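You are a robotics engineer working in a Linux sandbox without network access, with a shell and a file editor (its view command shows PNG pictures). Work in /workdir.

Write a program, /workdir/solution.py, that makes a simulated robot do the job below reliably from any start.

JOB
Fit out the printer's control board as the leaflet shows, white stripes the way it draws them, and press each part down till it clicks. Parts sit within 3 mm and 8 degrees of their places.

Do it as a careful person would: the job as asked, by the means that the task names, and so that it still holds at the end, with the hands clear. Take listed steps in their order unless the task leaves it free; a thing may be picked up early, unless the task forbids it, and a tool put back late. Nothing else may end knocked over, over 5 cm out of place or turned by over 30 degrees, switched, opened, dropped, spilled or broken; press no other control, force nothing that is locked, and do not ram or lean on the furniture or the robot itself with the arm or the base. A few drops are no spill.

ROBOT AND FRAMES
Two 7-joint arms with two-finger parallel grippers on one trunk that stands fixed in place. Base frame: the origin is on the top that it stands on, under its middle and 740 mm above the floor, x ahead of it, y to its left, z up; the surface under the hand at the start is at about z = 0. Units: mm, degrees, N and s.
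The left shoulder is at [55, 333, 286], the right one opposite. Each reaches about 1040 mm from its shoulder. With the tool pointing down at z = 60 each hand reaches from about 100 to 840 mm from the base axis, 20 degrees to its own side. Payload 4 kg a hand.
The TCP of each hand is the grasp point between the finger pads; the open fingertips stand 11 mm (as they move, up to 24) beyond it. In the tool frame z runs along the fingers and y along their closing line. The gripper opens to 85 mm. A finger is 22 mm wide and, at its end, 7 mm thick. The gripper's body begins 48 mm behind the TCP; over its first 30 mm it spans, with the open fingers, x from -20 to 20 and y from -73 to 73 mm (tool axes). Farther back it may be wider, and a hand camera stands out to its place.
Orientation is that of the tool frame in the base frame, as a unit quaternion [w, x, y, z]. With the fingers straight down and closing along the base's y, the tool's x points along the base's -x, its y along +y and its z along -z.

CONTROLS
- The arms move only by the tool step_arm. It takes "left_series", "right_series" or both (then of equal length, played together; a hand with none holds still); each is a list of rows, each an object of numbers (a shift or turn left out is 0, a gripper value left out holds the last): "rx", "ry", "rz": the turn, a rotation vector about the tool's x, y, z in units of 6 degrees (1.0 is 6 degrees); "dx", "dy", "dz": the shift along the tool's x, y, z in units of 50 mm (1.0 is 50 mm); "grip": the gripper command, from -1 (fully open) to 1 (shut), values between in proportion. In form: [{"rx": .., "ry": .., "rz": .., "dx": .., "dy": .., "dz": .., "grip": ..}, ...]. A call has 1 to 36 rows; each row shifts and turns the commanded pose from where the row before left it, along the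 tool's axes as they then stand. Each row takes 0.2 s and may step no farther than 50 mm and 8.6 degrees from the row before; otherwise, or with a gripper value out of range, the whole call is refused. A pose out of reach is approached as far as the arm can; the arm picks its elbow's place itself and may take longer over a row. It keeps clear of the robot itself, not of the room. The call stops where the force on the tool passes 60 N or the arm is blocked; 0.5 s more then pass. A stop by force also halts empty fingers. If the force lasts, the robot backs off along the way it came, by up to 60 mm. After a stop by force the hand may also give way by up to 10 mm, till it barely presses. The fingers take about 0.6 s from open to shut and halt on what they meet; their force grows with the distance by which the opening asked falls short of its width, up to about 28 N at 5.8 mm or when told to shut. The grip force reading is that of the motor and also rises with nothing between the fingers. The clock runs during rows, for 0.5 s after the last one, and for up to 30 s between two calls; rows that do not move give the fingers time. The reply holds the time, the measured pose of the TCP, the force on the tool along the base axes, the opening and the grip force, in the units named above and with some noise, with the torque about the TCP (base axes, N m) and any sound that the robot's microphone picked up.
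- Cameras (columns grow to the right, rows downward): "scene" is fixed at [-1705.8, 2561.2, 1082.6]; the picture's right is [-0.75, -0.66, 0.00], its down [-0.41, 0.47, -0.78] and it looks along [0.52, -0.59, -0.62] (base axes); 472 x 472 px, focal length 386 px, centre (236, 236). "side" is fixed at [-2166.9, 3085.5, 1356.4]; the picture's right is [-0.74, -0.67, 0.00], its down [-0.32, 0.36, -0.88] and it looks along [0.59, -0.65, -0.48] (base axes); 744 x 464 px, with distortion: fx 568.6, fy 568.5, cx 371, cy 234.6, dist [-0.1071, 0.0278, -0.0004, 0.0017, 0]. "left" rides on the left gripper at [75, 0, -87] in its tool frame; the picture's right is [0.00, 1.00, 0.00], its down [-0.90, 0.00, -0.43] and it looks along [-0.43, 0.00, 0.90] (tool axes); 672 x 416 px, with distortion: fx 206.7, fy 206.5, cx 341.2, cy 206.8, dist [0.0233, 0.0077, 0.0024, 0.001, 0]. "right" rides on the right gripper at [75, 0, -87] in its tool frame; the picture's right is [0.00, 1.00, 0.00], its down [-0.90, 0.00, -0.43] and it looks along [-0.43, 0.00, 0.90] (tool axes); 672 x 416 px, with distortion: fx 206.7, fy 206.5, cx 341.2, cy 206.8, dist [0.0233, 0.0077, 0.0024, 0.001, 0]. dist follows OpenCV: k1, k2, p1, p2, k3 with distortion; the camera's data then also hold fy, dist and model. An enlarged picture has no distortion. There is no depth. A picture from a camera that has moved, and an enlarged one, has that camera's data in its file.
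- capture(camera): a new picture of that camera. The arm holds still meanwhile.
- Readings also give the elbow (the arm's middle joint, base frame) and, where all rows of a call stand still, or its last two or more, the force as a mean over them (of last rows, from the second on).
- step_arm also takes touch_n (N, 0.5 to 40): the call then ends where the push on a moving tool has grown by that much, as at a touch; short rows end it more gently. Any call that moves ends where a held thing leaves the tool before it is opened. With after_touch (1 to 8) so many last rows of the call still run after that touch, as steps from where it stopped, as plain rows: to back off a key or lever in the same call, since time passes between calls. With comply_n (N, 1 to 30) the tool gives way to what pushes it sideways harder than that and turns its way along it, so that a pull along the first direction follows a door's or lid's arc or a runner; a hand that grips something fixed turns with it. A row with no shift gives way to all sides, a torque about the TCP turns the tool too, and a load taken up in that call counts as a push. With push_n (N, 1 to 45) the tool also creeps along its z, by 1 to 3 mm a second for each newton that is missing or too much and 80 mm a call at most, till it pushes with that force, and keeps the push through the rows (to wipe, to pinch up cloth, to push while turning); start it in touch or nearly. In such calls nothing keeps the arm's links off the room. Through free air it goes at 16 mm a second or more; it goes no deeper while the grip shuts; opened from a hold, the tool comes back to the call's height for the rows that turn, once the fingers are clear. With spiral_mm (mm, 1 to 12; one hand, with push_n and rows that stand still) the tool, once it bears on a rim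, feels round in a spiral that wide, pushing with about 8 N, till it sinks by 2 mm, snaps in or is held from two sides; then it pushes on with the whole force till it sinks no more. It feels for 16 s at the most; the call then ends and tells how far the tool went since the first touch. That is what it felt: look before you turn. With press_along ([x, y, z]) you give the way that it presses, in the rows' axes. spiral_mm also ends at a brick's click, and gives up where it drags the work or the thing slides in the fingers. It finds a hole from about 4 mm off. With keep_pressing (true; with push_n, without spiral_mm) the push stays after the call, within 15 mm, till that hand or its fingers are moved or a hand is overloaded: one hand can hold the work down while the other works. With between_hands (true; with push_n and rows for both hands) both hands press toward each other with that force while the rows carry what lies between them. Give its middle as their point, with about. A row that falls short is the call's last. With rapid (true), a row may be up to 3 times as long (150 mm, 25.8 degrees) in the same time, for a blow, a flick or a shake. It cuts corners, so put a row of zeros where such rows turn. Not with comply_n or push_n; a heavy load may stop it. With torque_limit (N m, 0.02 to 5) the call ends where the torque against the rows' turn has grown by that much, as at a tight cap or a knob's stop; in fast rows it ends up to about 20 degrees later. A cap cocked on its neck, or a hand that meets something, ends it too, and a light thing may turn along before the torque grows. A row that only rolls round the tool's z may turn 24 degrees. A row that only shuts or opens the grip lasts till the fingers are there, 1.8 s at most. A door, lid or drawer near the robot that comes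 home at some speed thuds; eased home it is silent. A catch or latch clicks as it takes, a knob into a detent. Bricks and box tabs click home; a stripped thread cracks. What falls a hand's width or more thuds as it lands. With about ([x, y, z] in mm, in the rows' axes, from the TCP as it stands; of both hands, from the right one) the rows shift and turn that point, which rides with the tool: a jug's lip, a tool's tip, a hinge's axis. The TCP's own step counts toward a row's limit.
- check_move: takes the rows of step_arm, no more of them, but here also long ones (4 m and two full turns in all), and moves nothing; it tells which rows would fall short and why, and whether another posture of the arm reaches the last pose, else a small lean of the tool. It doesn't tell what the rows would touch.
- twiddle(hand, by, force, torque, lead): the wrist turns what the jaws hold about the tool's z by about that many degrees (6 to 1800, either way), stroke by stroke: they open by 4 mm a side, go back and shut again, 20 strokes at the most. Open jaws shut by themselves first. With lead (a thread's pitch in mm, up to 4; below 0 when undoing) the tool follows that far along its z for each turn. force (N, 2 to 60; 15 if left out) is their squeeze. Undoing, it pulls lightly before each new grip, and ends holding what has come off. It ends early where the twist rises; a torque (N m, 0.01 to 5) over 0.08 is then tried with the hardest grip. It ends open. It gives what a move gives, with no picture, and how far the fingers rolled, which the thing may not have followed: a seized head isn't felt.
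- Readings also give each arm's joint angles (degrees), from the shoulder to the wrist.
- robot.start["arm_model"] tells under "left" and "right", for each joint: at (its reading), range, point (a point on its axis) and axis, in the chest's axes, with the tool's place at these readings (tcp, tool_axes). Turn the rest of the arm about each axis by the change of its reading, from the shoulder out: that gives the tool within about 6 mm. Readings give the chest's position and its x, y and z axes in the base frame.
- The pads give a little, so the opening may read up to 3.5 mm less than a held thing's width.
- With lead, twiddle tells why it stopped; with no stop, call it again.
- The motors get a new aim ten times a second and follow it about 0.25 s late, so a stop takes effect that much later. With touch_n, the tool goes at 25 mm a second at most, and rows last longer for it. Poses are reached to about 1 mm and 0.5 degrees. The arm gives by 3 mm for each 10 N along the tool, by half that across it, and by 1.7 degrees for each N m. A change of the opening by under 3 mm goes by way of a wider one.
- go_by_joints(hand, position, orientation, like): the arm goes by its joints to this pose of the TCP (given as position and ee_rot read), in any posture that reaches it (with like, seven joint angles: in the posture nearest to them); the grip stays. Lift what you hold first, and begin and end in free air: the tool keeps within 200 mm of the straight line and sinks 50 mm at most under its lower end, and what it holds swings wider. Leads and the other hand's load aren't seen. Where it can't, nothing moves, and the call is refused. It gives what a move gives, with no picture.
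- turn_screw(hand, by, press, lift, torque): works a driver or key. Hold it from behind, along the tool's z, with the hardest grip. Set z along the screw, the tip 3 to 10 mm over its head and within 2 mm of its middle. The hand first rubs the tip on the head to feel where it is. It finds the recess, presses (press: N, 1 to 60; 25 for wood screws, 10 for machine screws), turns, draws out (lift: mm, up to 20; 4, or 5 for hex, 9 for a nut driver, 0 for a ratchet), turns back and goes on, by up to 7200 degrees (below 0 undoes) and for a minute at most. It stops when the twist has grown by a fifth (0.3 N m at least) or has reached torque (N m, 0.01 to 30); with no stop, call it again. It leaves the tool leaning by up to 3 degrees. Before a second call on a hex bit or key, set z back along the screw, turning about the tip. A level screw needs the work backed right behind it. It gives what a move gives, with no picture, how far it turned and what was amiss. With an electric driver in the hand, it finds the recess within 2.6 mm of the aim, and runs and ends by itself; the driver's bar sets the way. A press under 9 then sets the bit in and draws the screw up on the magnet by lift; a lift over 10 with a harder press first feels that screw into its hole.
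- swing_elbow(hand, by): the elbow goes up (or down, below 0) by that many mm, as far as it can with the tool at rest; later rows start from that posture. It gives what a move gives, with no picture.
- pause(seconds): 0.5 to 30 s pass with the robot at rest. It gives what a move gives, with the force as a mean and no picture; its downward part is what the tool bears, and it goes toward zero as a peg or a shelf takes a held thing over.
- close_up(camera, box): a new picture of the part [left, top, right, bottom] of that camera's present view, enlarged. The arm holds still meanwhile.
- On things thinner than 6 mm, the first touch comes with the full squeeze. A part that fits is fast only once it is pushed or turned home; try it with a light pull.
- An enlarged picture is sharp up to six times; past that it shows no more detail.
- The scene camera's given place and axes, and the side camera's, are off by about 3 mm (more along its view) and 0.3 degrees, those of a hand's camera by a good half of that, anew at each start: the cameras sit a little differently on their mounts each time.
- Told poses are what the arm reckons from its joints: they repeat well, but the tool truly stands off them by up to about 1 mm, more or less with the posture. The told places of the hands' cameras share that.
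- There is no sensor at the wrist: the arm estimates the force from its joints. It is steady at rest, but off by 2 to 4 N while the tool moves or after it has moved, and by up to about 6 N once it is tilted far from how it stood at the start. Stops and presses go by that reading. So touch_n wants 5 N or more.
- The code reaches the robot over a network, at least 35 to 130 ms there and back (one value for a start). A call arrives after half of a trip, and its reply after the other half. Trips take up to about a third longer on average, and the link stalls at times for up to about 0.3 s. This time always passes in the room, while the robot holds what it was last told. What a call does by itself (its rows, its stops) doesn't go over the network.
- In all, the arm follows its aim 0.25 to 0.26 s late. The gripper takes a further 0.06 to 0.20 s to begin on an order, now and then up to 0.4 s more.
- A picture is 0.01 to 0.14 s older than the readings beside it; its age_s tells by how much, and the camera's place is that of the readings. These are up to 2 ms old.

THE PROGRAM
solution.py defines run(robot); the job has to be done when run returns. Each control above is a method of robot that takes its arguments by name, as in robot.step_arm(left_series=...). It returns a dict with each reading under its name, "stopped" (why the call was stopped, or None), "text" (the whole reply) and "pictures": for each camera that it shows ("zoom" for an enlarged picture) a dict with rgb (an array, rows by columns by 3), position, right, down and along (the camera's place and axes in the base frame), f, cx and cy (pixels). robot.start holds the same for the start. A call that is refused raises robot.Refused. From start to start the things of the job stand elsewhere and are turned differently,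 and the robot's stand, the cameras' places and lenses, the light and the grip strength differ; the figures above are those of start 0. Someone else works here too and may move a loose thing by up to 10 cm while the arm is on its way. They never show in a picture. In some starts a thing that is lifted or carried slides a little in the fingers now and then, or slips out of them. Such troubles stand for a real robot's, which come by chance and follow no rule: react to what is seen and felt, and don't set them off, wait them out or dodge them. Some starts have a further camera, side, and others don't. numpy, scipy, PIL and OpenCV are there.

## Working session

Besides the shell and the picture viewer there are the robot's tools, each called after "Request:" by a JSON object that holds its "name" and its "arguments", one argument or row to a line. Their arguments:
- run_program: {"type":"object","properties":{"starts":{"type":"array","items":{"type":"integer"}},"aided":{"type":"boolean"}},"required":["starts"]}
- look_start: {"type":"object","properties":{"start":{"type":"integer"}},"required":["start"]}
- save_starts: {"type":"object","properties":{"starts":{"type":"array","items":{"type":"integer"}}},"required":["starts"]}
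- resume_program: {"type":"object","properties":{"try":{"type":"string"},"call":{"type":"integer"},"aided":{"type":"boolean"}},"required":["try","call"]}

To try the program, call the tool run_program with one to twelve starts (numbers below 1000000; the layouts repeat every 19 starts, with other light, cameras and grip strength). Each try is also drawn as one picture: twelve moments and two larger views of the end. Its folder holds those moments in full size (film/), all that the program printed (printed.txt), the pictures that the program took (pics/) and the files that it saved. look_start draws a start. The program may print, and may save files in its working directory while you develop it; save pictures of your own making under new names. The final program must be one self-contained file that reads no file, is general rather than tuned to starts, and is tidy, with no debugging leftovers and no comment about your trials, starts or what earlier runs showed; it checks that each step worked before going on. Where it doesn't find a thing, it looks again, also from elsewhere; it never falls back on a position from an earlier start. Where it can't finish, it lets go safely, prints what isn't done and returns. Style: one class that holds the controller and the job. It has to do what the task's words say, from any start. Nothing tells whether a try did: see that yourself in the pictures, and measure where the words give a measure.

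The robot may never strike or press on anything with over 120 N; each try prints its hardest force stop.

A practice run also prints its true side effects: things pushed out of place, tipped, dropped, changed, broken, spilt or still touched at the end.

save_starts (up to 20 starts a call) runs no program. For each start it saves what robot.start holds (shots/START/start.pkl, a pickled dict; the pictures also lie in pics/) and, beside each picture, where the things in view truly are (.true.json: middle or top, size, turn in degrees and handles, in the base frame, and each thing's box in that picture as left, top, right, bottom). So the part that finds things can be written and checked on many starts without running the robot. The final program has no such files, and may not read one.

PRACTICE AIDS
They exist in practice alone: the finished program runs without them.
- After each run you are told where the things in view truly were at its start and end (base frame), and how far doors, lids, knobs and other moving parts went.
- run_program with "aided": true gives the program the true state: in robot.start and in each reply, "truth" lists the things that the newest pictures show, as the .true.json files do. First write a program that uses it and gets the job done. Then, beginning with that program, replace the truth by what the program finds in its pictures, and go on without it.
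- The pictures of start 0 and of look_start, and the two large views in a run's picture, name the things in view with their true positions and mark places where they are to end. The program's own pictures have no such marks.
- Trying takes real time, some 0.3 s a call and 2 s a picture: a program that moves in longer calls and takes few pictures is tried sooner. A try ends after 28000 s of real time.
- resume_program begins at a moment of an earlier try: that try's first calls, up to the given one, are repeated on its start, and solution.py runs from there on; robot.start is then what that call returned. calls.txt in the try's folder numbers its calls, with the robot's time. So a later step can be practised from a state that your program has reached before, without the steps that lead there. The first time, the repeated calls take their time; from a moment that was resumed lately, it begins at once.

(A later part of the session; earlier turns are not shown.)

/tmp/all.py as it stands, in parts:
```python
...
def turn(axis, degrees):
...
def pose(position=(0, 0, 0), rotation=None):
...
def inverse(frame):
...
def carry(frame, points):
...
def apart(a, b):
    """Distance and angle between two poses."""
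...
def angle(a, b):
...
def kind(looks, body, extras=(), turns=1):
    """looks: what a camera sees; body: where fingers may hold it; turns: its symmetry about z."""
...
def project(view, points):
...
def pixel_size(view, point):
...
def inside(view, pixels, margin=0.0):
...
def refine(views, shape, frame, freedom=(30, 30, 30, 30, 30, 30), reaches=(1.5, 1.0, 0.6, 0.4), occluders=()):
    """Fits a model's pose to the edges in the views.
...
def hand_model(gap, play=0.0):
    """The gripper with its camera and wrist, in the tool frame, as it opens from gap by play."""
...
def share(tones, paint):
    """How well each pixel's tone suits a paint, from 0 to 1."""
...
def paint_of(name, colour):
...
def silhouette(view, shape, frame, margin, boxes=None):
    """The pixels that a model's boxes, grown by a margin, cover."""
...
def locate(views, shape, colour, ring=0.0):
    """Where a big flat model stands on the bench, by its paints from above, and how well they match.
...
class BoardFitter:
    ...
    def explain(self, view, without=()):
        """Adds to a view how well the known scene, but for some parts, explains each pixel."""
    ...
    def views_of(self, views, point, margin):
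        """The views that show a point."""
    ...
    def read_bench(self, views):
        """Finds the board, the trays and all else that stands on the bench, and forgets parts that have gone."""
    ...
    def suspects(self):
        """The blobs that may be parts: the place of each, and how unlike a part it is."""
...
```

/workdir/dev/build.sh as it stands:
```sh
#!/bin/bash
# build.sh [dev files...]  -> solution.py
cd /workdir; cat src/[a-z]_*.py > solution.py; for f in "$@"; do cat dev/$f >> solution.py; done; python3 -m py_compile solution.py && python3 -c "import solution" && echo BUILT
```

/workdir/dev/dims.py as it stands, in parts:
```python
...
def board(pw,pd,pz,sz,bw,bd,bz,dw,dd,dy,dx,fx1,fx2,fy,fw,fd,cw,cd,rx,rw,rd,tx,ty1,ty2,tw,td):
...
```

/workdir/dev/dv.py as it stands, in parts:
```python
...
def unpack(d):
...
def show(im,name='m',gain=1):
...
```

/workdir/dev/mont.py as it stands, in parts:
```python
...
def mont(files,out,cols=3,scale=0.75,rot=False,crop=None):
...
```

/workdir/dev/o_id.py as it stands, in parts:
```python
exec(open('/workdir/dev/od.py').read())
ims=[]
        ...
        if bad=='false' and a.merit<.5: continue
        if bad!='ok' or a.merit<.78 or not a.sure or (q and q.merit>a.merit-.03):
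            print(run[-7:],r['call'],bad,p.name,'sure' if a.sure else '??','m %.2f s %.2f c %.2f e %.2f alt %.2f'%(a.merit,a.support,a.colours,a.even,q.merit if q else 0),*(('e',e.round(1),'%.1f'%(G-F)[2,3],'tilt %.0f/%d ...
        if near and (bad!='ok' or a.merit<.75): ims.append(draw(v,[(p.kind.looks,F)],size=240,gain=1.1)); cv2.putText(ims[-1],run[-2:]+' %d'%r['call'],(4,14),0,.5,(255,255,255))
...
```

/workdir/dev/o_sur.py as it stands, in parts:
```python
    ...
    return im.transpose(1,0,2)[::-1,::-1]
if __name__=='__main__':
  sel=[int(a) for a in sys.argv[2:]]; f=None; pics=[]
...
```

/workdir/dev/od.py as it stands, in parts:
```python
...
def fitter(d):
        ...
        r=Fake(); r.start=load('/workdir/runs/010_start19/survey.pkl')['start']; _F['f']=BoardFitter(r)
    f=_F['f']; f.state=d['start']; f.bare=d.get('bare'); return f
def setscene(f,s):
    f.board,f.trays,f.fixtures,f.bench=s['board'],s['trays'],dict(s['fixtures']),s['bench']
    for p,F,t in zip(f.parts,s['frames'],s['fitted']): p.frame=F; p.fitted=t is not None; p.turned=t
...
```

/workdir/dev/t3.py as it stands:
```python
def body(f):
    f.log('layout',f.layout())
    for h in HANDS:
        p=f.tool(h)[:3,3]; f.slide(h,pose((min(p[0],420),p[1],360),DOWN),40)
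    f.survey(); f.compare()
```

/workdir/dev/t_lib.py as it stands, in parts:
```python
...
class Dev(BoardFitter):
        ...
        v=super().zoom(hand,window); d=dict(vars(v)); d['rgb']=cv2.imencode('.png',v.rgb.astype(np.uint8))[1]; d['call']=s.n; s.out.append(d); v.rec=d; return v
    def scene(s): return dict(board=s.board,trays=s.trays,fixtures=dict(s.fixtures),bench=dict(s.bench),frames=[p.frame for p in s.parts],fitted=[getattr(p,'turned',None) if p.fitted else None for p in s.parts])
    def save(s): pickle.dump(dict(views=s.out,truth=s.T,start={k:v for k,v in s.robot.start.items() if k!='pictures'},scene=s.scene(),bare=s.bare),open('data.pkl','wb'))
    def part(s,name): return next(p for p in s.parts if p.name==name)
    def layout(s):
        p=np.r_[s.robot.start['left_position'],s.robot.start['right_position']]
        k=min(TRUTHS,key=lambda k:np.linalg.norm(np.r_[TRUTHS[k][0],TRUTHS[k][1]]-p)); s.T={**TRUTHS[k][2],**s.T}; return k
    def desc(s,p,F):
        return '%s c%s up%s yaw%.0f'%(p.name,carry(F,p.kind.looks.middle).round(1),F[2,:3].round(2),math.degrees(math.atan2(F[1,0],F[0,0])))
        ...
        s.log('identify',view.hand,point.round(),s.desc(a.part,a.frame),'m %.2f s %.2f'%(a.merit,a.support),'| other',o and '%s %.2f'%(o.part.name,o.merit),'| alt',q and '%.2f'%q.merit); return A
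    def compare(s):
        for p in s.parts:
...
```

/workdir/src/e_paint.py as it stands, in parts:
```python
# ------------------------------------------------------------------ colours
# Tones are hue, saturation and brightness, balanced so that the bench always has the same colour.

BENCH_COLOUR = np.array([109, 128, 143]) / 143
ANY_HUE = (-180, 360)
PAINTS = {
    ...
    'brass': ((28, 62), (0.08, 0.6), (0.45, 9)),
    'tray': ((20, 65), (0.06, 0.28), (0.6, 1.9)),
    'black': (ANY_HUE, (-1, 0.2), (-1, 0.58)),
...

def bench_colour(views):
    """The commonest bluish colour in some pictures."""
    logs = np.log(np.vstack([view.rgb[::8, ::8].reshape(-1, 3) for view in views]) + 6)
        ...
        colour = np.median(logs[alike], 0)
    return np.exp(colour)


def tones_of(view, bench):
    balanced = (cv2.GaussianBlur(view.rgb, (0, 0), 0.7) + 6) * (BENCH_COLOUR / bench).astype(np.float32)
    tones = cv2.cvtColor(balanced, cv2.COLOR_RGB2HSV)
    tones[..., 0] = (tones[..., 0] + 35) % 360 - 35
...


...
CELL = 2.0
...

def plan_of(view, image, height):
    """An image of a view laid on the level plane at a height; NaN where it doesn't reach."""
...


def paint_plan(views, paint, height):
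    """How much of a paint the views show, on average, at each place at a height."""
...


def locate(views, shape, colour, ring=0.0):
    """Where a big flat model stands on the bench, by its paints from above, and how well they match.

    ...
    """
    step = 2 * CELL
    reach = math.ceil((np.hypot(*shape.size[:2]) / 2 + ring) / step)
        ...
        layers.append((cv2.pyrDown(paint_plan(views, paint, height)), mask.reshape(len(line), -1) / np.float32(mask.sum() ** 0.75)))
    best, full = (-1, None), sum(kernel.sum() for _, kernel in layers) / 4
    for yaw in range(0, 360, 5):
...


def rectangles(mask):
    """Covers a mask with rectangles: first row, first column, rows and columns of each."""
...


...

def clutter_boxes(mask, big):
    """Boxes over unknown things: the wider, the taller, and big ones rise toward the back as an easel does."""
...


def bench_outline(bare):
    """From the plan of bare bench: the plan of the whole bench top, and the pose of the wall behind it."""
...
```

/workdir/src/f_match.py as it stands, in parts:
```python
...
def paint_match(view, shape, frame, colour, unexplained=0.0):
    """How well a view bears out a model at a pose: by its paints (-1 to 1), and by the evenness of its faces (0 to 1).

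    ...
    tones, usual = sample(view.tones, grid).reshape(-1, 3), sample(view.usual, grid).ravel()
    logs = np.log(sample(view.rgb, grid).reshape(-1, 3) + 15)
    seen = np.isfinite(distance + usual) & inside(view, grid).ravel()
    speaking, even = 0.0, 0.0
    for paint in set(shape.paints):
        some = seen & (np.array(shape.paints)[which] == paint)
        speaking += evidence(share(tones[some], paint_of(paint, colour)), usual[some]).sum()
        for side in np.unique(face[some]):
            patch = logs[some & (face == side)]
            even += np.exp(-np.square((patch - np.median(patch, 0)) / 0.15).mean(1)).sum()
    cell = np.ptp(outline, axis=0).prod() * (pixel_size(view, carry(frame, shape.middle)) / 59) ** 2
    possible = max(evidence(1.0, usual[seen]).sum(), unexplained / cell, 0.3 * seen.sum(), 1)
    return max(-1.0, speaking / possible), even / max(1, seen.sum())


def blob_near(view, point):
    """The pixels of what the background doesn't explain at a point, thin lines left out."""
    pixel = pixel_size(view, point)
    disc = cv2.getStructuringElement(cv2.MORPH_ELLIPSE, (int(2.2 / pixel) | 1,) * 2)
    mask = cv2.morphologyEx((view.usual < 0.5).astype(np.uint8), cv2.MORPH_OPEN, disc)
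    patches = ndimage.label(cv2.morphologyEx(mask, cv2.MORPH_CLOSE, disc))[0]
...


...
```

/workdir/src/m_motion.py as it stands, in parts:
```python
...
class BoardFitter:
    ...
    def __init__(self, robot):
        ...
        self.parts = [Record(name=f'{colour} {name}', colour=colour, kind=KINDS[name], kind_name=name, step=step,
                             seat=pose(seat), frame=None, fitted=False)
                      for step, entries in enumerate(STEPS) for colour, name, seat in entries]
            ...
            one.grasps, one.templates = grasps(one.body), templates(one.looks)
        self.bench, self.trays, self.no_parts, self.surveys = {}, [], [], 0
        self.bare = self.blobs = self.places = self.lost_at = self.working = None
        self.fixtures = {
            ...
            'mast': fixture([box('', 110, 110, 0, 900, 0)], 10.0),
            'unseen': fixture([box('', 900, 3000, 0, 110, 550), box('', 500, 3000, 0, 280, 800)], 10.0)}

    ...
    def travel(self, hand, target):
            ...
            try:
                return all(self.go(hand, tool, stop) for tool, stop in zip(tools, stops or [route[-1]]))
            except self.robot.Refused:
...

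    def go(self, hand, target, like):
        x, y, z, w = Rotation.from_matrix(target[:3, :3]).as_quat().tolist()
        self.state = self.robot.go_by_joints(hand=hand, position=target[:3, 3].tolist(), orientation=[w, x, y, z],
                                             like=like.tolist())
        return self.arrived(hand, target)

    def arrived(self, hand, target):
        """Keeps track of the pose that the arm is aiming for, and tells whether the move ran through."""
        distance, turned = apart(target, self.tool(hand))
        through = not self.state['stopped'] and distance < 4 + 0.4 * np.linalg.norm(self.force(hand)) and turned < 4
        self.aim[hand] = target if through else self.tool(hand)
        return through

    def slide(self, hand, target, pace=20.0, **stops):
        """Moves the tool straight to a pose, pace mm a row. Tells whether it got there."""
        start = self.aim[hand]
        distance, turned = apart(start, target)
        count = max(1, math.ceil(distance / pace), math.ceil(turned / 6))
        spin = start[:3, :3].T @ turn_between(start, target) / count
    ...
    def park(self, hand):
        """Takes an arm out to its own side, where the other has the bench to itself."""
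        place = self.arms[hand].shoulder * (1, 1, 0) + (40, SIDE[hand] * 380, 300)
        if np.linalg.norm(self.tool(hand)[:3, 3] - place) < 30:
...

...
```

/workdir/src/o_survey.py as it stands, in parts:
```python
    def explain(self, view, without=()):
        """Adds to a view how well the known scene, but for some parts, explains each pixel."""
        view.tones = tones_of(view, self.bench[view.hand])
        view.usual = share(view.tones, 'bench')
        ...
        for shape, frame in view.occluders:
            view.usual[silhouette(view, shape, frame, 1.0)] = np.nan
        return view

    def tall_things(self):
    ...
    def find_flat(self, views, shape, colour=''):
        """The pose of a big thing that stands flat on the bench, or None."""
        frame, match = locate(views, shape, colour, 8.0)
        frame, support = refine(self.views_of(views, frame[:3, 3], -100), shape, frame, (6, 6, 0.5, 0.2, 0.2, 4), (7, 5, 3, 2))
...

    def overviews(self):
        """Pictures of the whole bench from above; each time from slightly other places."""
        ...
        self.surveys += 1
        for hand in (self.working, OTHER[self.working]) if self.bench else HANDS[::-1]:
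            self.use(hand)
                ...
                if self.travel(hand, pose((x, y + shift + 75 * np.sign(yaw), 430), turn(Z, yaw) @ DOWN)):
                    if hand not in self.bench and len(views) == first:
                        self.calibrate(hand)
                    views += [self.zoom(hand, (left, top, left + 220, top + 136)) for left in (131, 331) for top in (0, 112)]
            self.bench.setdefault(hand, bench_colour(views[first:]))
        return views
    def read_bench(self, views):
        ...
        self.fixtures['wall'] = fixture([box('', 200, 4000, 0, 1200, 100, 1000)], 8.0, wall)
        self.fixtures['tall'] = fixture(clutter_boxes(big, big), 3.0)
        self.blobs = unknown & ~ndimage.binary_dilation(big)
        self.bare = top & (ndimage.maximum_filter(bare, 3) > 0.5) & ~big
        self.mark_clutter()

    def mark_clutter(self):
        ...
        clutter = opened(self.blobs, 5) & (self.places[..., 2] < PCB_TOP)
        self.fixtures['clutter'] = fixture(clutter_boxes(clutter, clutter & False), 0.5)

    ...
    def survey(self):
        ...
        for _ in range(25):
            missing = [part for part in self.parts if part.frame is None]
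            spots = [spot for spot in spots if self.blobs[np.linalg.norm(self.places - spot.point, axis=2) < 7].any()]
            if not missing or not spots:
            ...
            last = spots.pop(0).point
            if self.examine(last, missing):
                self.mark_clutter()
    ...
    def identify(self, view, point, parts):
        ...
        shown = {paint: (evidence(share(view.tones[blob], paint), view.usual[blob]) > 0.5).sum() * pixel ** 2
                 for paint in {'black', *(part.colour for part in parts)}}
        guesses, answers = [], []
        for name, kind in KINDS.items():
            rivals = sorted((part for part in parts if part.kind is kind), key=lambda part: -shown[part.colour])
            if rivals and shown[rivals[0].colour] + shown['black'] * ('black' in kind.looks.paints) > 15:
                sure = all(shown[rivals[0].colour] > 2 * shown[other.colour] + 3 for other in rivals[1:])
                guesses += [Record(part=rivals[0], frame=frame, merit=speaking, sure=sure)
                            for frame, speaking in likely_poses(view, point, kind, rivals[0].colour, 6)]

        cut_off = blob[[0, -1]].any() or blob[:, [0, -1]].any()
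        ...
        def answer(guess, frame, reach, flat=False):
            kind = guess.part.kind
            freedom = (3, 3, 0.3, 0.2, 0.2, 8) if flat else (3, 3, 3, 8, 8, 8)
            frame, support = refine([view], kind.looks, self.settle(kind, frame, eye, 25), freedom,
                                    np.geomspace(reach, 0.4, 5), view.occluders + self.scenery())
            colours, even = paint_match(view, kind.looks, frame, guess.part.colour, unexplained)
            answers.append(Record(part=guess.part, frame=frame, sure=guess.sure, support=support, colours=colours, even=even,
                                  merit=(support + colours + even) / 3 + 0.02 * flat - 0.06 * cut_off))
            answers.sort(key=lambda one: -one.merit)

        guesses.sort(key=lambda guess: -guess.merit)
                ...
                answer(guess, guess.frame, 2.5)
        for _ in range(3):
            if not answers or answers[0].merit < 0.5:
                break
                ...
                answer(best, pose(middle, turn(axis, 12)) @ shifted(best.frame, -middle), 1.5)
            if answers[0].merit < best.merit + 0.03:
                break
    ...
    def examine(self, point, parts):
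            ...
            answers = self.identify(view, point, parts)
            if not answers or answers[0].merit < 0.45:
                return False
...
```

```bash
cd /workdir && python3 - <<'E'
s=open('src/f_match.py').read()
s=s.replace("by its paints (-1 to 1), and by the evenness of its faces (0 to 1).","by its paints (-1 to 1), and by the shades of its faces (0 to 1).")
a=s.index("    logs = np.log(sample"); b=s.index("def blob_near")
s=s[:a]+'''    seen = np.isfinite(distance + usual) & inside(view, grid).ravel()
    if seen.sum() < 20:
        return 0.0, 0.0
    tones, usual, which, face = tones[seen], usual[seen], which[seen], face[seen]
    paints, index = np.unique(shape.paints, return_inverse=True)
    speaking = sum(evidence(share(tones[index[which] == k], paint_of(paint, colour)), usual[index[which] == k]).sum()
                   for k, paint in enumerate(paints))
    cell = np.ptp(outline, axis=0).prod() * (pixel_size(view, carry(frame, shape.middle)) / 59) ** 2
    possible = max(evidence(1.0, usual).sum(), unexplained / cell, 0.3 * len(usual))
    tops = np.unique(shape.high[:, 2], return_inverse=True)[1]
    groups = np.unique((tops[which] * len(paints) + index[which]) * 6 + face, return_inverse=True)[1]
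    shades = np.log(tones[:, 2] + 0.1)
    means = np.bincount(groups, shades) / np.bincount(groups)
    return max(-1.0, speaking / possible), means[groups].var() / (shades.var() + 0.003)


'''+s[b:]
open('src/f_match.py','w').write(s)
s=open('src/o_survey.py').read()
s=s.replace('''            colours, even = paint_match(view, kind.looks, frame, guess.part.colour, unexplained)
            answers.append(Record(part=guess.part, frame=frame, sure=guess.sure, support=support, colours=colours, even=even,
                                  merit=(support + colours + even) / 3 + 0.02 * flat - 0.06 * cut_off))
            answers.sort(key=lambda one: -one.merit)
''','''            colours, shades = paint_match(view, kind.looks, frame, guess.part.colour, unexplained)
            merit = (support + colours) / 2 - 0.06 * cut_off
            answers.append(Record(part=guess.part, frame=frame, sure=guess.sure, support=support, colours=colours, even=shades,
                                  merit=merit, rank=merit + 0.4 * shades + 0.03 * flat))
            answers.sort(key=lambda one: -one.rank)
''').replace("if answers[0].merit < best.merit + 0.03:","if answers[0].rank < best.rank + 0.04:").replace("answers[0].merit < 0.5:","answers[0].merit < 0.45:")
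open('src/o_survey.py','w').write(s)
s=open('dev/o_id.py').read()
s=s.replace("q.merit>a.merit-.03","q.rank>a.rank-.04").replace("q.merit if q else 0","a.rank-q.rank if q else 9")
open('dev/o_id.py','w').write(s)
E
export OMP_NUM_THREADS=1; (python3 dev/o_id.py 016_start38 016_start39 > /tmp/a.txt & python3 dev/o_id.py 016_start41 > /tmp/b.txt; wait); cat /tmp/a.txt /tmp/b.txt
```

```text
start38 51 ok red heat sink sure m 0.70 s 0.59 c 0.81 e 0.56 alt 0.13 e [-0.3  0.3 -0.5] -0.0 tilt 0/0 yaw 1 2.1s
start38 55 ok green heat sink sure m 0.75 s 0.60 c 0.89 e 0.59 alt 0.18 e [-0.2 -0.1 -0.4] -0.0 tilt 0/0 yaw -1 2.7s
start38 86 WRONG grey terminal plug sure m 0.28 s 0.16 c 0.39 e 0.35 alt 0.08 e [-65.8 -13.1  -1.8] -0.8 tilt 83/0 yaw -134 0.8s
start39 53 ok green motor driver sure m 0.77 s 0.65 c 0.89 e 0.95 alt 0.39 e [ 0.5  0.5 -0. ] 0.2 tilt 0/0 yaw 0 1.9s
start39 70 ok grey terminal plug sure m 0.73 s 0.84 c 0.62 e 0.84 alt 0.08 e [-0.7  1.   0. ] 0.2 tilt 90/90 yaw 0 2.0s
start39 72 ok green terminal plug sure m 0.67 s 0.59 c 0.75 e 0.63 alt 0.00 e [0.2 0.9 0.1] -0.0 tilt 90/90 yaw -89 1.6s
start41 51 ok red heat sink sure m 0.72 s 0.62 c 0.83 e 0.52 alt 0.18 e [ 0.8  0.  -0.6] -0.0 tilt 0/0 yaw 0 2.0s
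start41 55 ok green motor driver sure m 0.80 s 0.88 c 0.72 e 0.41 alt 0.02 e [ 0.8 -0.  -0.2] -0.0 tilt 180/180 yaw -0 1.9s
start41 57 ok green motor driver sure m 0.83 s 0.89 c 0.77 e 0.38 alt 0.02 e [ 1.5 -0.  -0.2] -0.0 tilt 180/180 yaw 180 1.9s
start41 59 ok green heat sink sure m 0.77 s 0.64 c 0.89 e 0.66 alt 0.20 e [ 1.6  0.1 -0.4] -0.0 tilt 0/0 yaw 0 1.3s
start41 72 false purple motor driver ?? m 0.54 s 0.61 c 0.59 e 0.23 alt 0.06 2.1s
start41 89 ok grey terminal plug sure m 0.74 s 0.72 c 0.75 e 0.77 alt 0.01 e [-1.4  0.5  0.2] 0.2 tilt 90/90 yaw -104 1.5s
start41 93 POSE red fuse sure m 0.67 s 0.61 c 0.73 e 0.67 alt 0.02 e [ 0.2 -2.2  4.1] 0.7 tilt 106/107 yaw 9 0.9s
start41 96 WRONG orange motor driver ?? m 0.85 s 0.93 c 0.78 e 0.33 alt 0.07 e [-177.3  353.4    2.5] 1.4 tilt 178/0 yaw 8 1.8s
start41 98 WRONG purple motor driver ?? m 0.88 s 0.93 c 0.83 e 0.29 alt 0.00 e [-74.3 241.4   3.7] -0.0 tilt 180/0 yaw -149 1.7s
start41 100 ok red motor driver ?? m 0.79 s 0.96 c 0.62 e 0.41 alt 0.01 e [-1.7 -2.  -0.3] -0.0 tilt 180/180 yaw -180 1.7s
```

```bash
cd /workdir && cat > dev/o_plan.py <<'E'
exec(open('/workdir/dev/od.py').read())
def replay(run):
    d=rd(run); f=fitter(d); setscene(f,d['scene']); V=[unpack(r) for r in d['views'] if r['fx']<700 and r['tool'][2,3]>400][:32]
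    for p in f.parts: p.frame=None; p.fitted=False
    f.fixtures.pop('tall'); f.board=None; f.trays=[]; f.read_bench(V); return d,f,V
def planpic(f):
    im=np.zeros((*f.blobs.shape,3),np.uint8); im[f.bare]=(30,40,60); im[f.blobs]=255; c=lambda p:(int((p[0]-PLAN_X[0])/CELL),int((p[1]-PLAN_Y[0])/CELL))
    for name,col in (('tall',(155,155,0)),):
        s=f.fixtures[name].shape
        for lo,hi in zip(s.low,s.high): cv2.rectangle(im,c(lo),c(hi),(int(hi[2]*.7),200,0),1)
    for s in f.suspects(): cv2.circle(im,c(s.point),9,(0,255,0) if s.doubt<.3 else (255,0,0))
    return im.transpose(1,0,2)[::-1,::-1]
if __name__=='__main__':
    ims=[]
    for run in sys.argv[1:]:
        d,f,V=replay(run); T=TRUTHS[int(run.split('start')[1])%19][2]; S=f.suspects(); out=[]
        for p in f.parts[:-1]:
            s=min(S,key=lambda s:np.linalg.norm(s.point[:2]-T[tname(p)]['centre'][:2])); e=np.linalg.norm(s.point[:2]-T[tname(p)]['centre'][:2])
            if e>9 or s.doubt>.1: out.append('%s e%.0f d%.1f'%(p.name,e,s.doubt))
        print(run,len(S),'clean',sum(s.doubt<.3 for s in S),out,flush=True); ims.append(planpic(f))
    show(np.vstack(ims[:3]))
E
python3 dev/o_plan.py 016_start38 016_start41; cat > /tmp/v.py <<'E'
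exec(open('/workdir/dev/o_plan.py').read().split('if __name__')[0])
d,f,V=replay('016_start38'); ims=[]
for P in ((355,168,12),(401,651,10)):
  for v in f.views_of(V,np.array(P,float),20)[:4]:
    c=project(v,np.array(P,float)); M=np.array([[2.,0,150-2*c[0]],[0,2,100-2*c[1]]])
    ims.append(np.vstack([cv2.warpAffine(bgr(v),M,(300,200)),cv2.warpAffine(np.dstack([np.nan_to_num(1-v.usual,nan=.4)*255]*3).astype(np.uint8),M,(300,200))])); print(v.hand,v.tones[int(c[1]),int(c[0])],v.tones[int(c[1]),int(c[0])+25])
mont(ims,'pics/n.png',4,1)
E
python3 /tmp/v.py
```

```text
016_start38 147 clean 25 ['red motor driver e119 d0.0', 'grey terminal plug e36 d1.0']
016_start41 71 clean 21 []
right [49.94  0.08  0.6 ] [47.33  0.11  1.23]
left [210.97   0.05   1.23] [49.2   0.09  1.22]
```

View /workdir/pics/m.png

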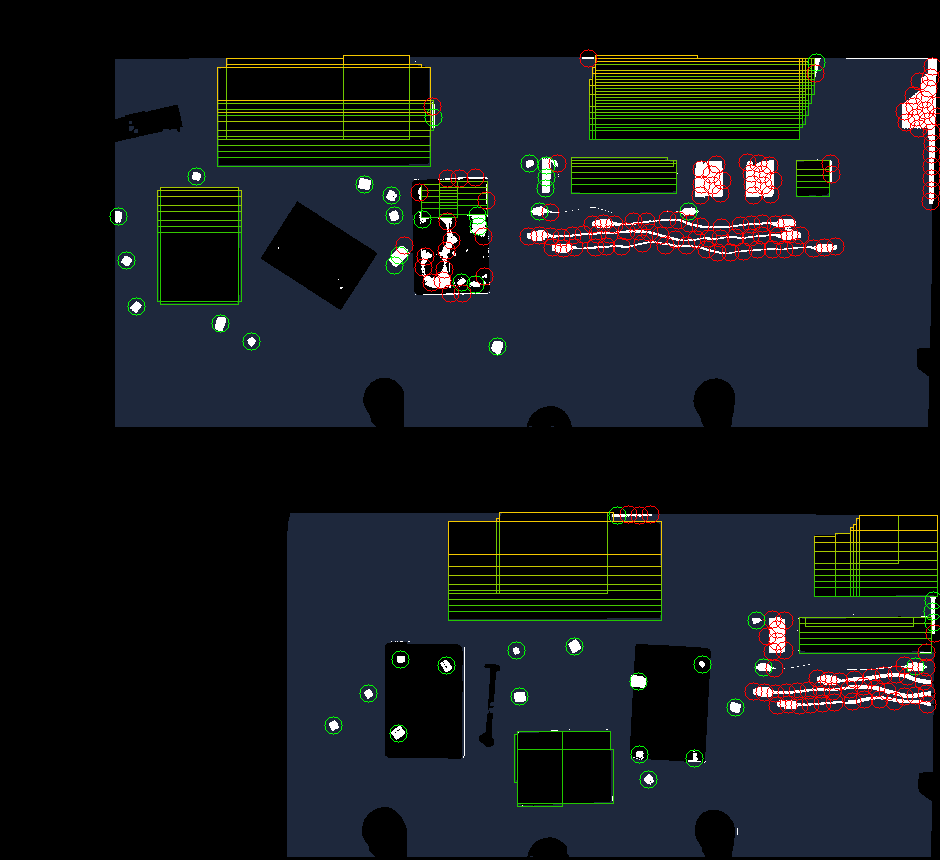

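View /workdir/pics/n.png

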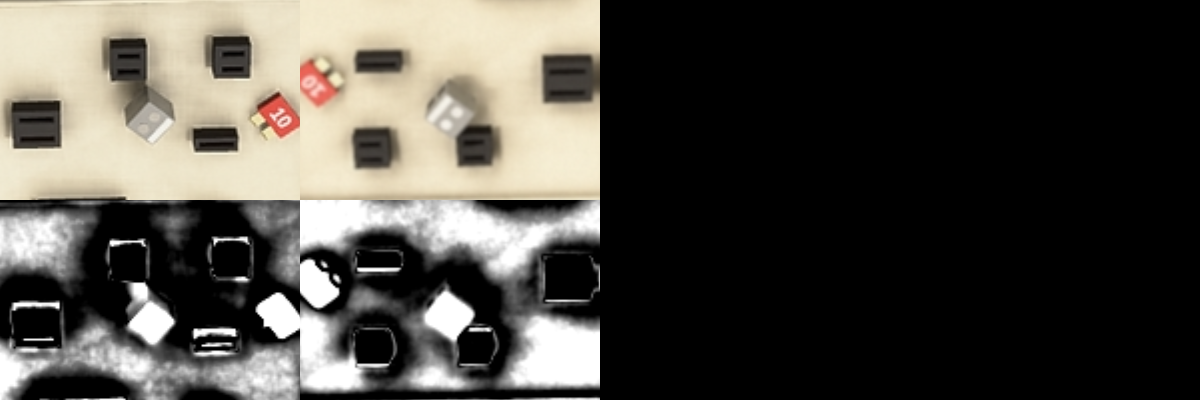

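```bash
cd /workdir && cat > /tmp/v.py <<'E'
exec(open('/workdir/dev/o_plan.py').read().split('if __name__')[0])
for run in ('016_start38','016_start39','016_start41'):
    d=rd(run); f=fitter(d); setscene(f,d['scene']); V=[unpack(r) for r in d['views'] if r['fx']<700 and r['tool'][2,3]>400][:32]
    print(run,f.bench,len(f.trays),f.board is not None)
    for v in V: f.explain(v,f.parts)
    for h in HANDS:
        px=[v.tones[silhouette(v,s,F,-8*np.array([1,1,0]),[0])&(v.tones[...,2]>.7)&np.isfinite(v.usual)] for v in V if v.hand==h for s,F in f.trays]
        px=np.vstack(px); print(h,np.percentile(px,[2,10,50,90,98],axis=0).T.round(2).tolist())
    for shape in [BOARD]+TRAYS:
        F,m=locate(V,shape,'',8.); G,s=refine(f.views_of(V,F[:3,3],-100),shape,F,(6,6,.5,.2,.2,4),(7,5,3,2)); print(F[:2,3],'%.2f %.2f'%(m,s))
E
python3 /tmp/v.py
```

```text
016_start38 {'right': array([137., 155., 164.], dtype=float32), 'left': array([144., 161., 166.], dtype=float32)} 1 True
left [[43.01, 46.12, 59.45, 77.15, 87.96], [0.03, 0.04, 0.06, 0.1, 0.12], [0.89, 1.14, 1.3, 1.35, 1.36]]
right [[43.17, 47.03, 62.86, 122.74, 140.92], [0.04, 0.04, 0.06, 0.11, 0.14], [0.89, 1.21, 1.37, 1.51, 1.51]]
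[348. 464.] 0.69 0.60
[344. 204.] 0.48 0.13
[384. 196.] 0.54 0.52
016_start39 {'right': array([92., 97., 93.], dtype=float32), 'left': array([ 94., 109., 113.], dtype=float32)} 2 True
left [[40.56, 41.42, 42.82, 44.29, 45.34], [0.11, 0.11, 0.12, 0.12, 0.13], [1.11, 1.4, 1.57, 1.71, 1.76]]
right [[37.48, 39.7, 43.22, 46.86, 49.23], [0.1, 0.11, 0.12, 0.13, 0.14], [1.03, 1.34, 1.53, 1.6, 1.63]]
[464.  16.] 0.70 0.72
[368. 300.] 0.83 0.45
[ 392. -184.] 0.78 0.63
016_start41 {'right': array([112., 121., 132.], dtype=float32), 'left': array([112., 127., 136.], dtype=float32)} 2 True
left [[36.53, 40.38, 43.65, 46.81, 48.93], [0.09, 0.1, 0.11, 0.12, 0.15], [0.91, 1.27, 1.48, 1.63, 1.7]]
right [[42.63, 43.68, 45.08, 46.85, 122.54], [0.1, 0.11, 0.12, 0.13, 0.19], [0.91, 1.22, 1.47, 1.62, 1.67]]
[336. 260.] 0.65 0.15
[316. 252.] 0.80 0.47
[ 316. -244.] 0.75 0.42
```

```bash
cd /workdir && python3 - <<'E'
s=open('src/e_paint.py').read()
s=s.replace('''balanced so that the bench always has the same colour.

BENCH_COLOUR = np.array([109, 128, 143]) / 143
''','''balanced so that the bench and the lightest things keep their colours.

BENCH_COLOUR, LIGHT_COLOUR = np.array([0.762, 0.895, 1.0]), np.array([1.6, 1.555, 1.43])
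''')
s=s.replace("(0.06, 0.28), (0.6, 1.9))","(0.055, 0.28), (0.6, 9))")
s=s.replace('''def bench_colour(views):
    """The commonest bluish colour in some pictures."""''','''def anchor_colours(views):
    """The commonest bluish colour in some pictures, and that of their lightest things."""''')
a=s.index("    return np.exp(colour)"); b=s.index("    tones = cv2.cvtColor")
s=s[:a]+'''    lightest = logs[np.argsort(logs.mean(1))[int(0.95 * len(logs)):]]
    return np.exp(colour), np.exp(np.median(lightest, 0))


def tones_of(view, anchors):
    bench, light = anchors
    colours = cv2.GaussianBlur(view.rgb, (0, 0), 0.7) + 6
    gains = np.log(BENCH_COLOUR / bench), np.log(LIGHT_COLOUR / light)
    lightness = np.clip((colours.mean(2, keepdims=True) - bench.mean()) / (light.mean() - bench.mean()), 0, 1)
    balanced = (colours * np.exp(gains[0] + lightness * (gains[1] - gains[0]))).astype(np.float32)
'''+s[b:]
a=s.index("def plan_of"); b=s.index("def paint_plan")
s=s[:a]+'''def plan_to_picture(view, height):
    lens = np.array([[view.fx, 0, view.cx], [0, view.fy, view.cy], [0, 0, 1]])
    return lens @ inverse(view.pose)[:3] @ np.array([[CELL, 0, PLAN_X[0]], [0, CELL, PLAN_Y[0]], [0, 0, height], [0, 0, 1]])


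def plan_of(view, image, height):
    """An image of a view laid on the level plane at a height; NaN where it doesn't reach."""
    return cv2.warpPerspective(image.astype(np.float32), plan_to_picture(view, height), (len(PLAN_X), len(PLAN_Y)),
                               flags=cv2.INTER_LINEAR | cv2.WARP_INVERSE_MAP, borderValue=np.nan)


'''+s[b:]
a=s.index("def locate"); b=s.index("    step = 2 * CELL")
s=s[:a]+'''def locate(views, shape, colour):
    """Some poses at which a big flat model, with bare bench round it, matches the paints from above, and how well."""
    ring = 8.0
'''+s[b:]
a=s.index("    best, full = "); b=s.index("def rectangles")
s=s[:a]+'''    yaws, scores, found = np.arange(0, 360, 5), [], []
    for yaw in yaws:
        rotation = cv2.getRotationMatrix2D((2 * reach, 2 * reach), -int(yaw), 1)
        scores.append(sum(cv2.filter2D(plan, -1, cv2.pyrDown(cv2.warpAffine(kernel, rotation, kernel.shape)),
                                       borderType=cv2.BORDER_CONSTANT) for plan, kernel in layers))
    scores = np.array(scores) * 4 / sum(kernel.sum() for _, kernel in layers)
    while len(found) < 3:
        k, row, column = np.unravel_index(scores.argmax(), scores.shape)
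        found.append((pose((PLAN_X[2 * column], PLAN_Y[2 * row], 0), turn(Z, yaws[k])), scores.max()))
        scores[:, max(0, row - 20):row + 20, max(0, column - 20):column + 20] = 0
    return found


'''+s[b:]
a=s.index("def clutter_boxes"); b=s.index("def bench_outline")
s=s[:a]+'''def boxes_over(heights):
    """Boxes that cover a plan of heights."""
    heights, step = ndimage.maximum_filter(heights, 3)[1::3, 1::3], 3 * CELL
    levels = (0, 14, 24, 40, 60, 85, 110, 140, 170, 200, 235, 275, 360)
    return [box('', columns * step, rows * step, 0, top, PLAN_X[1] + (column + (columns - 1) / 2) * step,
                PLAN_Y[1] + (row + (rows - 1) / 2) * step)
            for below, top in zip(levels, levels[1:]) if ((heights > below) & (heights <= top)).any()
            for row, column, rows, columns in rectangles(heights > below)]


def big_heights(big, board):
    """How tall the big things of a plan may be. The one that stands by the board is the leaflet, which leans back."""
    heights = np.maximum(110 * big, 360 * ndimage.binary_dilation(opened(big, 100), iterations=15, mask=big))
    patches, count = ndimage.label(big)
    if count and board is not None:
        nearness = 1 / (100 + np.hypot(PLAN_X - board[0, 3], PLAN_Y[:, None] - board[1, 3])) ** 2
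        leaflet = patches == 1 + np.argmax(ndimage.sum(nearness, patches, range(1, count + 1)))
        index = np.arange(len(PLAN_X))
        depth = CELL * (index - np.maximum.accumulate(np.where(leaflet, 0, index), 1))
        heights = np.where(leaflet, np.minimum(2.05 * depth + 5, 275), heights)
    return heights


'''+s[b:]
open('src/e_paint.py','w').write(s)

s=open('src/f_match.py').read()
s=s.replace("(view.usual < 0.5).astype(np.uint8)","((view.usual < 0.5) & view.ground).astype(np.uint8)")
open('src/f_match.py','w').write(s)

s=open('src/o_survey.py').read()
s=s.replace("self.bench[view.hand]","self.anchors[view.hand]").replace("if self.bench else","if self.anchors else").replace("hand not in self.bench","hand not in self.anchors").replace("self.bench.setdefault(hand, bench_colour(","self.anchors.setdefault(hand, anchor_colours(")
s=s.replace('''            view.usual[silhouette(view, shape, frame, 1.0)] = np.nan
''','''            view.usual[silhouette(view, shape, frame, 1.0)] = np.nan
        view.ground = cv2.warpPerspective(self.ground.astype(np.uint8), plan_to_picture(view, 0), view.usual.shape[::-1]) > 0
''')
a=s.index("        frame, match = locate"); b=s.index("    def overviews")
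s=s[:a]+'''        found = [(1.0, None)]
        for frame, match in locate(views, shape, colour):
            frame, support = refine(self.views_of(views, frame[:3, 3], -100), shape, frame, (6, 6, 0.5, 0.2, 0.2, 4), (7, 5, 3, 2))
            found.append((match + support + 0.1 if support > 0.25 else 0, frame))
        return max(found, key=lambda one: one[0])[1]

'''+s[b:]
s=s.replace('''        self.fixtures['tall'] = fixture(clutter_boxes(big, big), 3.0)
        self.blobs = unknown & ~ndimage.binary_dilation(big)
        self.bare = top & (ndimage.maximum_filter(bare, 3) > 0.5) & ~big
''','''        self.fixtures['tall'] = fixture(boxes_over(big_heights(big, self.board)), 2.0)
        self.ground = top & ~ndimage.binary_dilation(big)
        self.blobs = unknown & self.ground
        self.bare = self.ground & (ndimage.maximum_filter(bare, 3) > 0.5)
''')
s=s.replace('''        self.fixtures['clutter'] = fixture(clutter_boxes(clutter, clutter & False), 0.5)''','''        heights = np.maximum.reduce([14 * clutter, 24 * opened(clutter, 12), 60 * opened(clutter, 28), 110 * opened(clutter, 44)])
        self.fixtures['clutter'] = fixture(boxes_over(heights), 0.5)''')
s=s.replace('''            missing = [part for part in self.parts if part.frame is None]
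''','''            missing = [part for part in self.parts if part.frame is None]
''').replace("if self.examine(last, missing):","if self.examine(last, missing):")
s=s.replace('''            rivals = sorted((part for part in parts if part.kind is kind), key=lambda part: -shown[part.colour])
            if rivals and shown[rivals[0].colour] + shown['black'] * ('black' in kind.looks.paints) > 15:
                sure = all(shown[rivals[0].colour] > 2 * shown[other.colour] + 3 for other in rivals[1:])
                guesses += [Record(part=rivals[0], frame=frame, merit=speaking, sure=sure)
                            for frame, speaking in likely_poses(view, point, kind, rivals[0].colour, 6)]
''','''            rivals = sorted((part for part in self.parts if part.kind is kind and (part in parts or not part.sure)),
                            key=lambda part: -shown[part.colour])
            if not any(part in parts for part in rivals):
                continue
            sure = all(shown[rivals[0].colour] > 2 * shown[other.colour] + 3 for other in rivals[1:])
            part = next(part for part in rivals if sure or part in parts)
            if shown[part.colour] + shown['black'] * ('black' in kind.looks.paints) > 15:
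                guesses += [Record(part=part, frame=frame, merit=speaking, sure=sure)
                            for frame, speaking in likely_poses(view, point, kind, part.colour, 6)]
''')
s=s.replace("for paint in {'black', *(part.colour for part in parts)}}","for paint in {'black', *(part.colour for part in self.parts)}}")
s=s.replace("freedom = (3, 3, 0.3, 0.2, 0.2, 8) if flat","freedom = (3, 3, 0.7, 0.3, 0.3, 8) if flat")
a=s.index("        for _ in range(3):\n            hand = self.go_and_see")
s=s[:a]+'''        for attempt in range(3):
            hand = self.go_and_see(point, eyes, size + 20)
            if hand is None:
                return False
            view = self.explain(self.look_at(hand, point + size * (CORNERS - 0.5) * (1, 1, 0.3)), parts)
            eyes.append(view.pose[:3, 3])
            answers = self.identify(view, point, parts)
            if not answers or answers[0].merit < 0.45:
                return False
            best = answers[0]
            if best.merit > (0.72, 0.68, 0.64)[attempt] and (best.sure or attempt):
                if best.part not in parts:
                    twin = next(part for part in parts if part.kind is best.part.kind)
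                    twin.frame, twin.sure = best.part.frame, False
                best.part.frame, best.part.sure = self.settle(best.part.kind, best.frame, eyes[-1], 5), best.sure
                return True
        return False
'''
open('src/o_survey.py','w').write(s)

s=open('src/m_motion.py').read()
s=s.replace("frame=None, fitted=False)","frame=None, sure=True, fitted=False, turned=pose())")
s=s.replace("self.bench, self.trays","self.anchors, self.trays")
s=s.replace('''        self.bare = self.blobs''','''        self.ground = np.ones((len(PLAN_Y), len(PLAN_X)), bool)
        self.bare = self.blobs''')
s=s.replace('''            'unseen': fixture(''','''            'beyond': fixture([box('', 3000, 400, 0, 2000, 0, y) for y in (PLAN_Y[0] - 180, PLAN_Y[-1] + 200)]
                              + [box('', 400, 3000, 0, 2000, -450)], 0.0),
            'unseen': fixture(''')
s=s.replace("(40, SIDE[hand] * 380, 300)","(0, SIDE[hand] * 290, 330)")
s=s.replace('''        self.state = self.robot.go_by_joints(hand=hand, position=target[:3, 3].tolist(), orientation=[w, x, y, z],
                                             like=like.tolist())
        return self.arrived(hand, target)
''','''        self.state = self.robot.go_by_joints(hand=hand, position=target[:3, 3].tolist(), orientation=[w, x, y, z],
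                                             like=like.tolist())
        return self.arrived(hand, target)

    def go_warily(self, hand, target, like):
        """Goes by joints; where the hand meets something, it goes back and keeps off that place from then on."""
        before, posture = self.tool(hand), self.joints(hand)
        if self.go(hand, target, like):
            return True
        if 'force' in str(self.state['stopped']) or 'blocked' in str(self.state['stopped']):
            place = self.tool(hand)
            self.go(hand, before, posture)
            if apart(place, before)[0] > 60:
                self.fixtures[f'met {len(self.fixtures)}'] = fixture(hand_model(self.gap(hand)).boxes, 0.0, place)
        return False
''').replace("return all(self.go(hand, tool, stop)","return all(self.go_warily(hand, tool, stop)")
open('src/m_motion.py','w').write(s)
for f in ('dev/t_lib.py',):
    s=open(f).read(); s=s.replace("bench=dict(s.bench)","anchors=dict(s.anchors),ground=s.ground"); 
    a=s.index("    def layout"); b=s.index("    def desc"); s=s[:a]+s[b:]
    a=s.index("    def compare"); b=s.index("def run"); s=s[:a]+s[b:]
    open(f,'w').write(s)
s=open('dev/od.py').read()
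s=s.replace("f.board,f.trays,f.fixtures,f.bench=s['board'],s['trays'],dict(s['fixtures']),s['bench']","f.board,f.trays,f.fixtures=s['board'],s['trays'],dict(s['fixtures']); f.anchors=s.get('anchors',f.anchors); f.ground=s.get('ground',f.ground)")
s=s.replace("f.bare=d.get('bare'); return f","f.bare=d.get('bare')\n    if 'anchors' not in d['scene']: f.anchors={h:anchor_colours([unpack(r) for r in d['views'] if r['fx']<700 and r['hand']==h][:16]) for h in HANDS}\n    return f")
s+='''def compare(run):
    d=rd(run); f=fitter(d); setscene(f,d['scene']); T=TRUTHS[int(run.split('start')[1])%19][2]
    for p in f.parts:
        t=T[tname(p)]
        if p.frame is None: print(run,'MISSING',p.name,t['centre'],t['tilt']); continue
        e=carry(p.frame,p.kind.looks.middle)-t['centre']; tilt=angle(p.frame[:3,2],Z); yaw=(math.degrees(math.atan2(p.frame[1,0],p.frame[0,0]))-t['yaw']); sy=360/len(p.kind.turns); yaw=(yaw+sy/2)%sy-sy/2
        if np.linalg.norm(e)>3.5 or abs(tilt-t['tilt'])>5 or (t['tilt']<45 and abs(yaw)>4): print(run,p.name,t['centre'],'err',e.round(1),'tilt %.1f/%d yaw %.1f'%(tilt,t['tilt'],yaw))
'''
open('dev/od.py','w').write(s)
s=open('dev/t3.py').read(); s=s.replace("    f.log('layout',f.layout())\n","").replace("; f.compare()","; f.log('done')"); open('dev/t3.py','w').write(s)
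E
python3 dev/o_plan.py 016_start38 016_start39 016_start41 && dev/build.sh t_lib.py t3.py
```

```text
016_start38 128 clean 22 ['grey terminal plug e62 d0.0']
016_start39 81 clean 22 []
016_start41 70 clean 20 ['green terminal plug e1 d0.3']
BUILT
```

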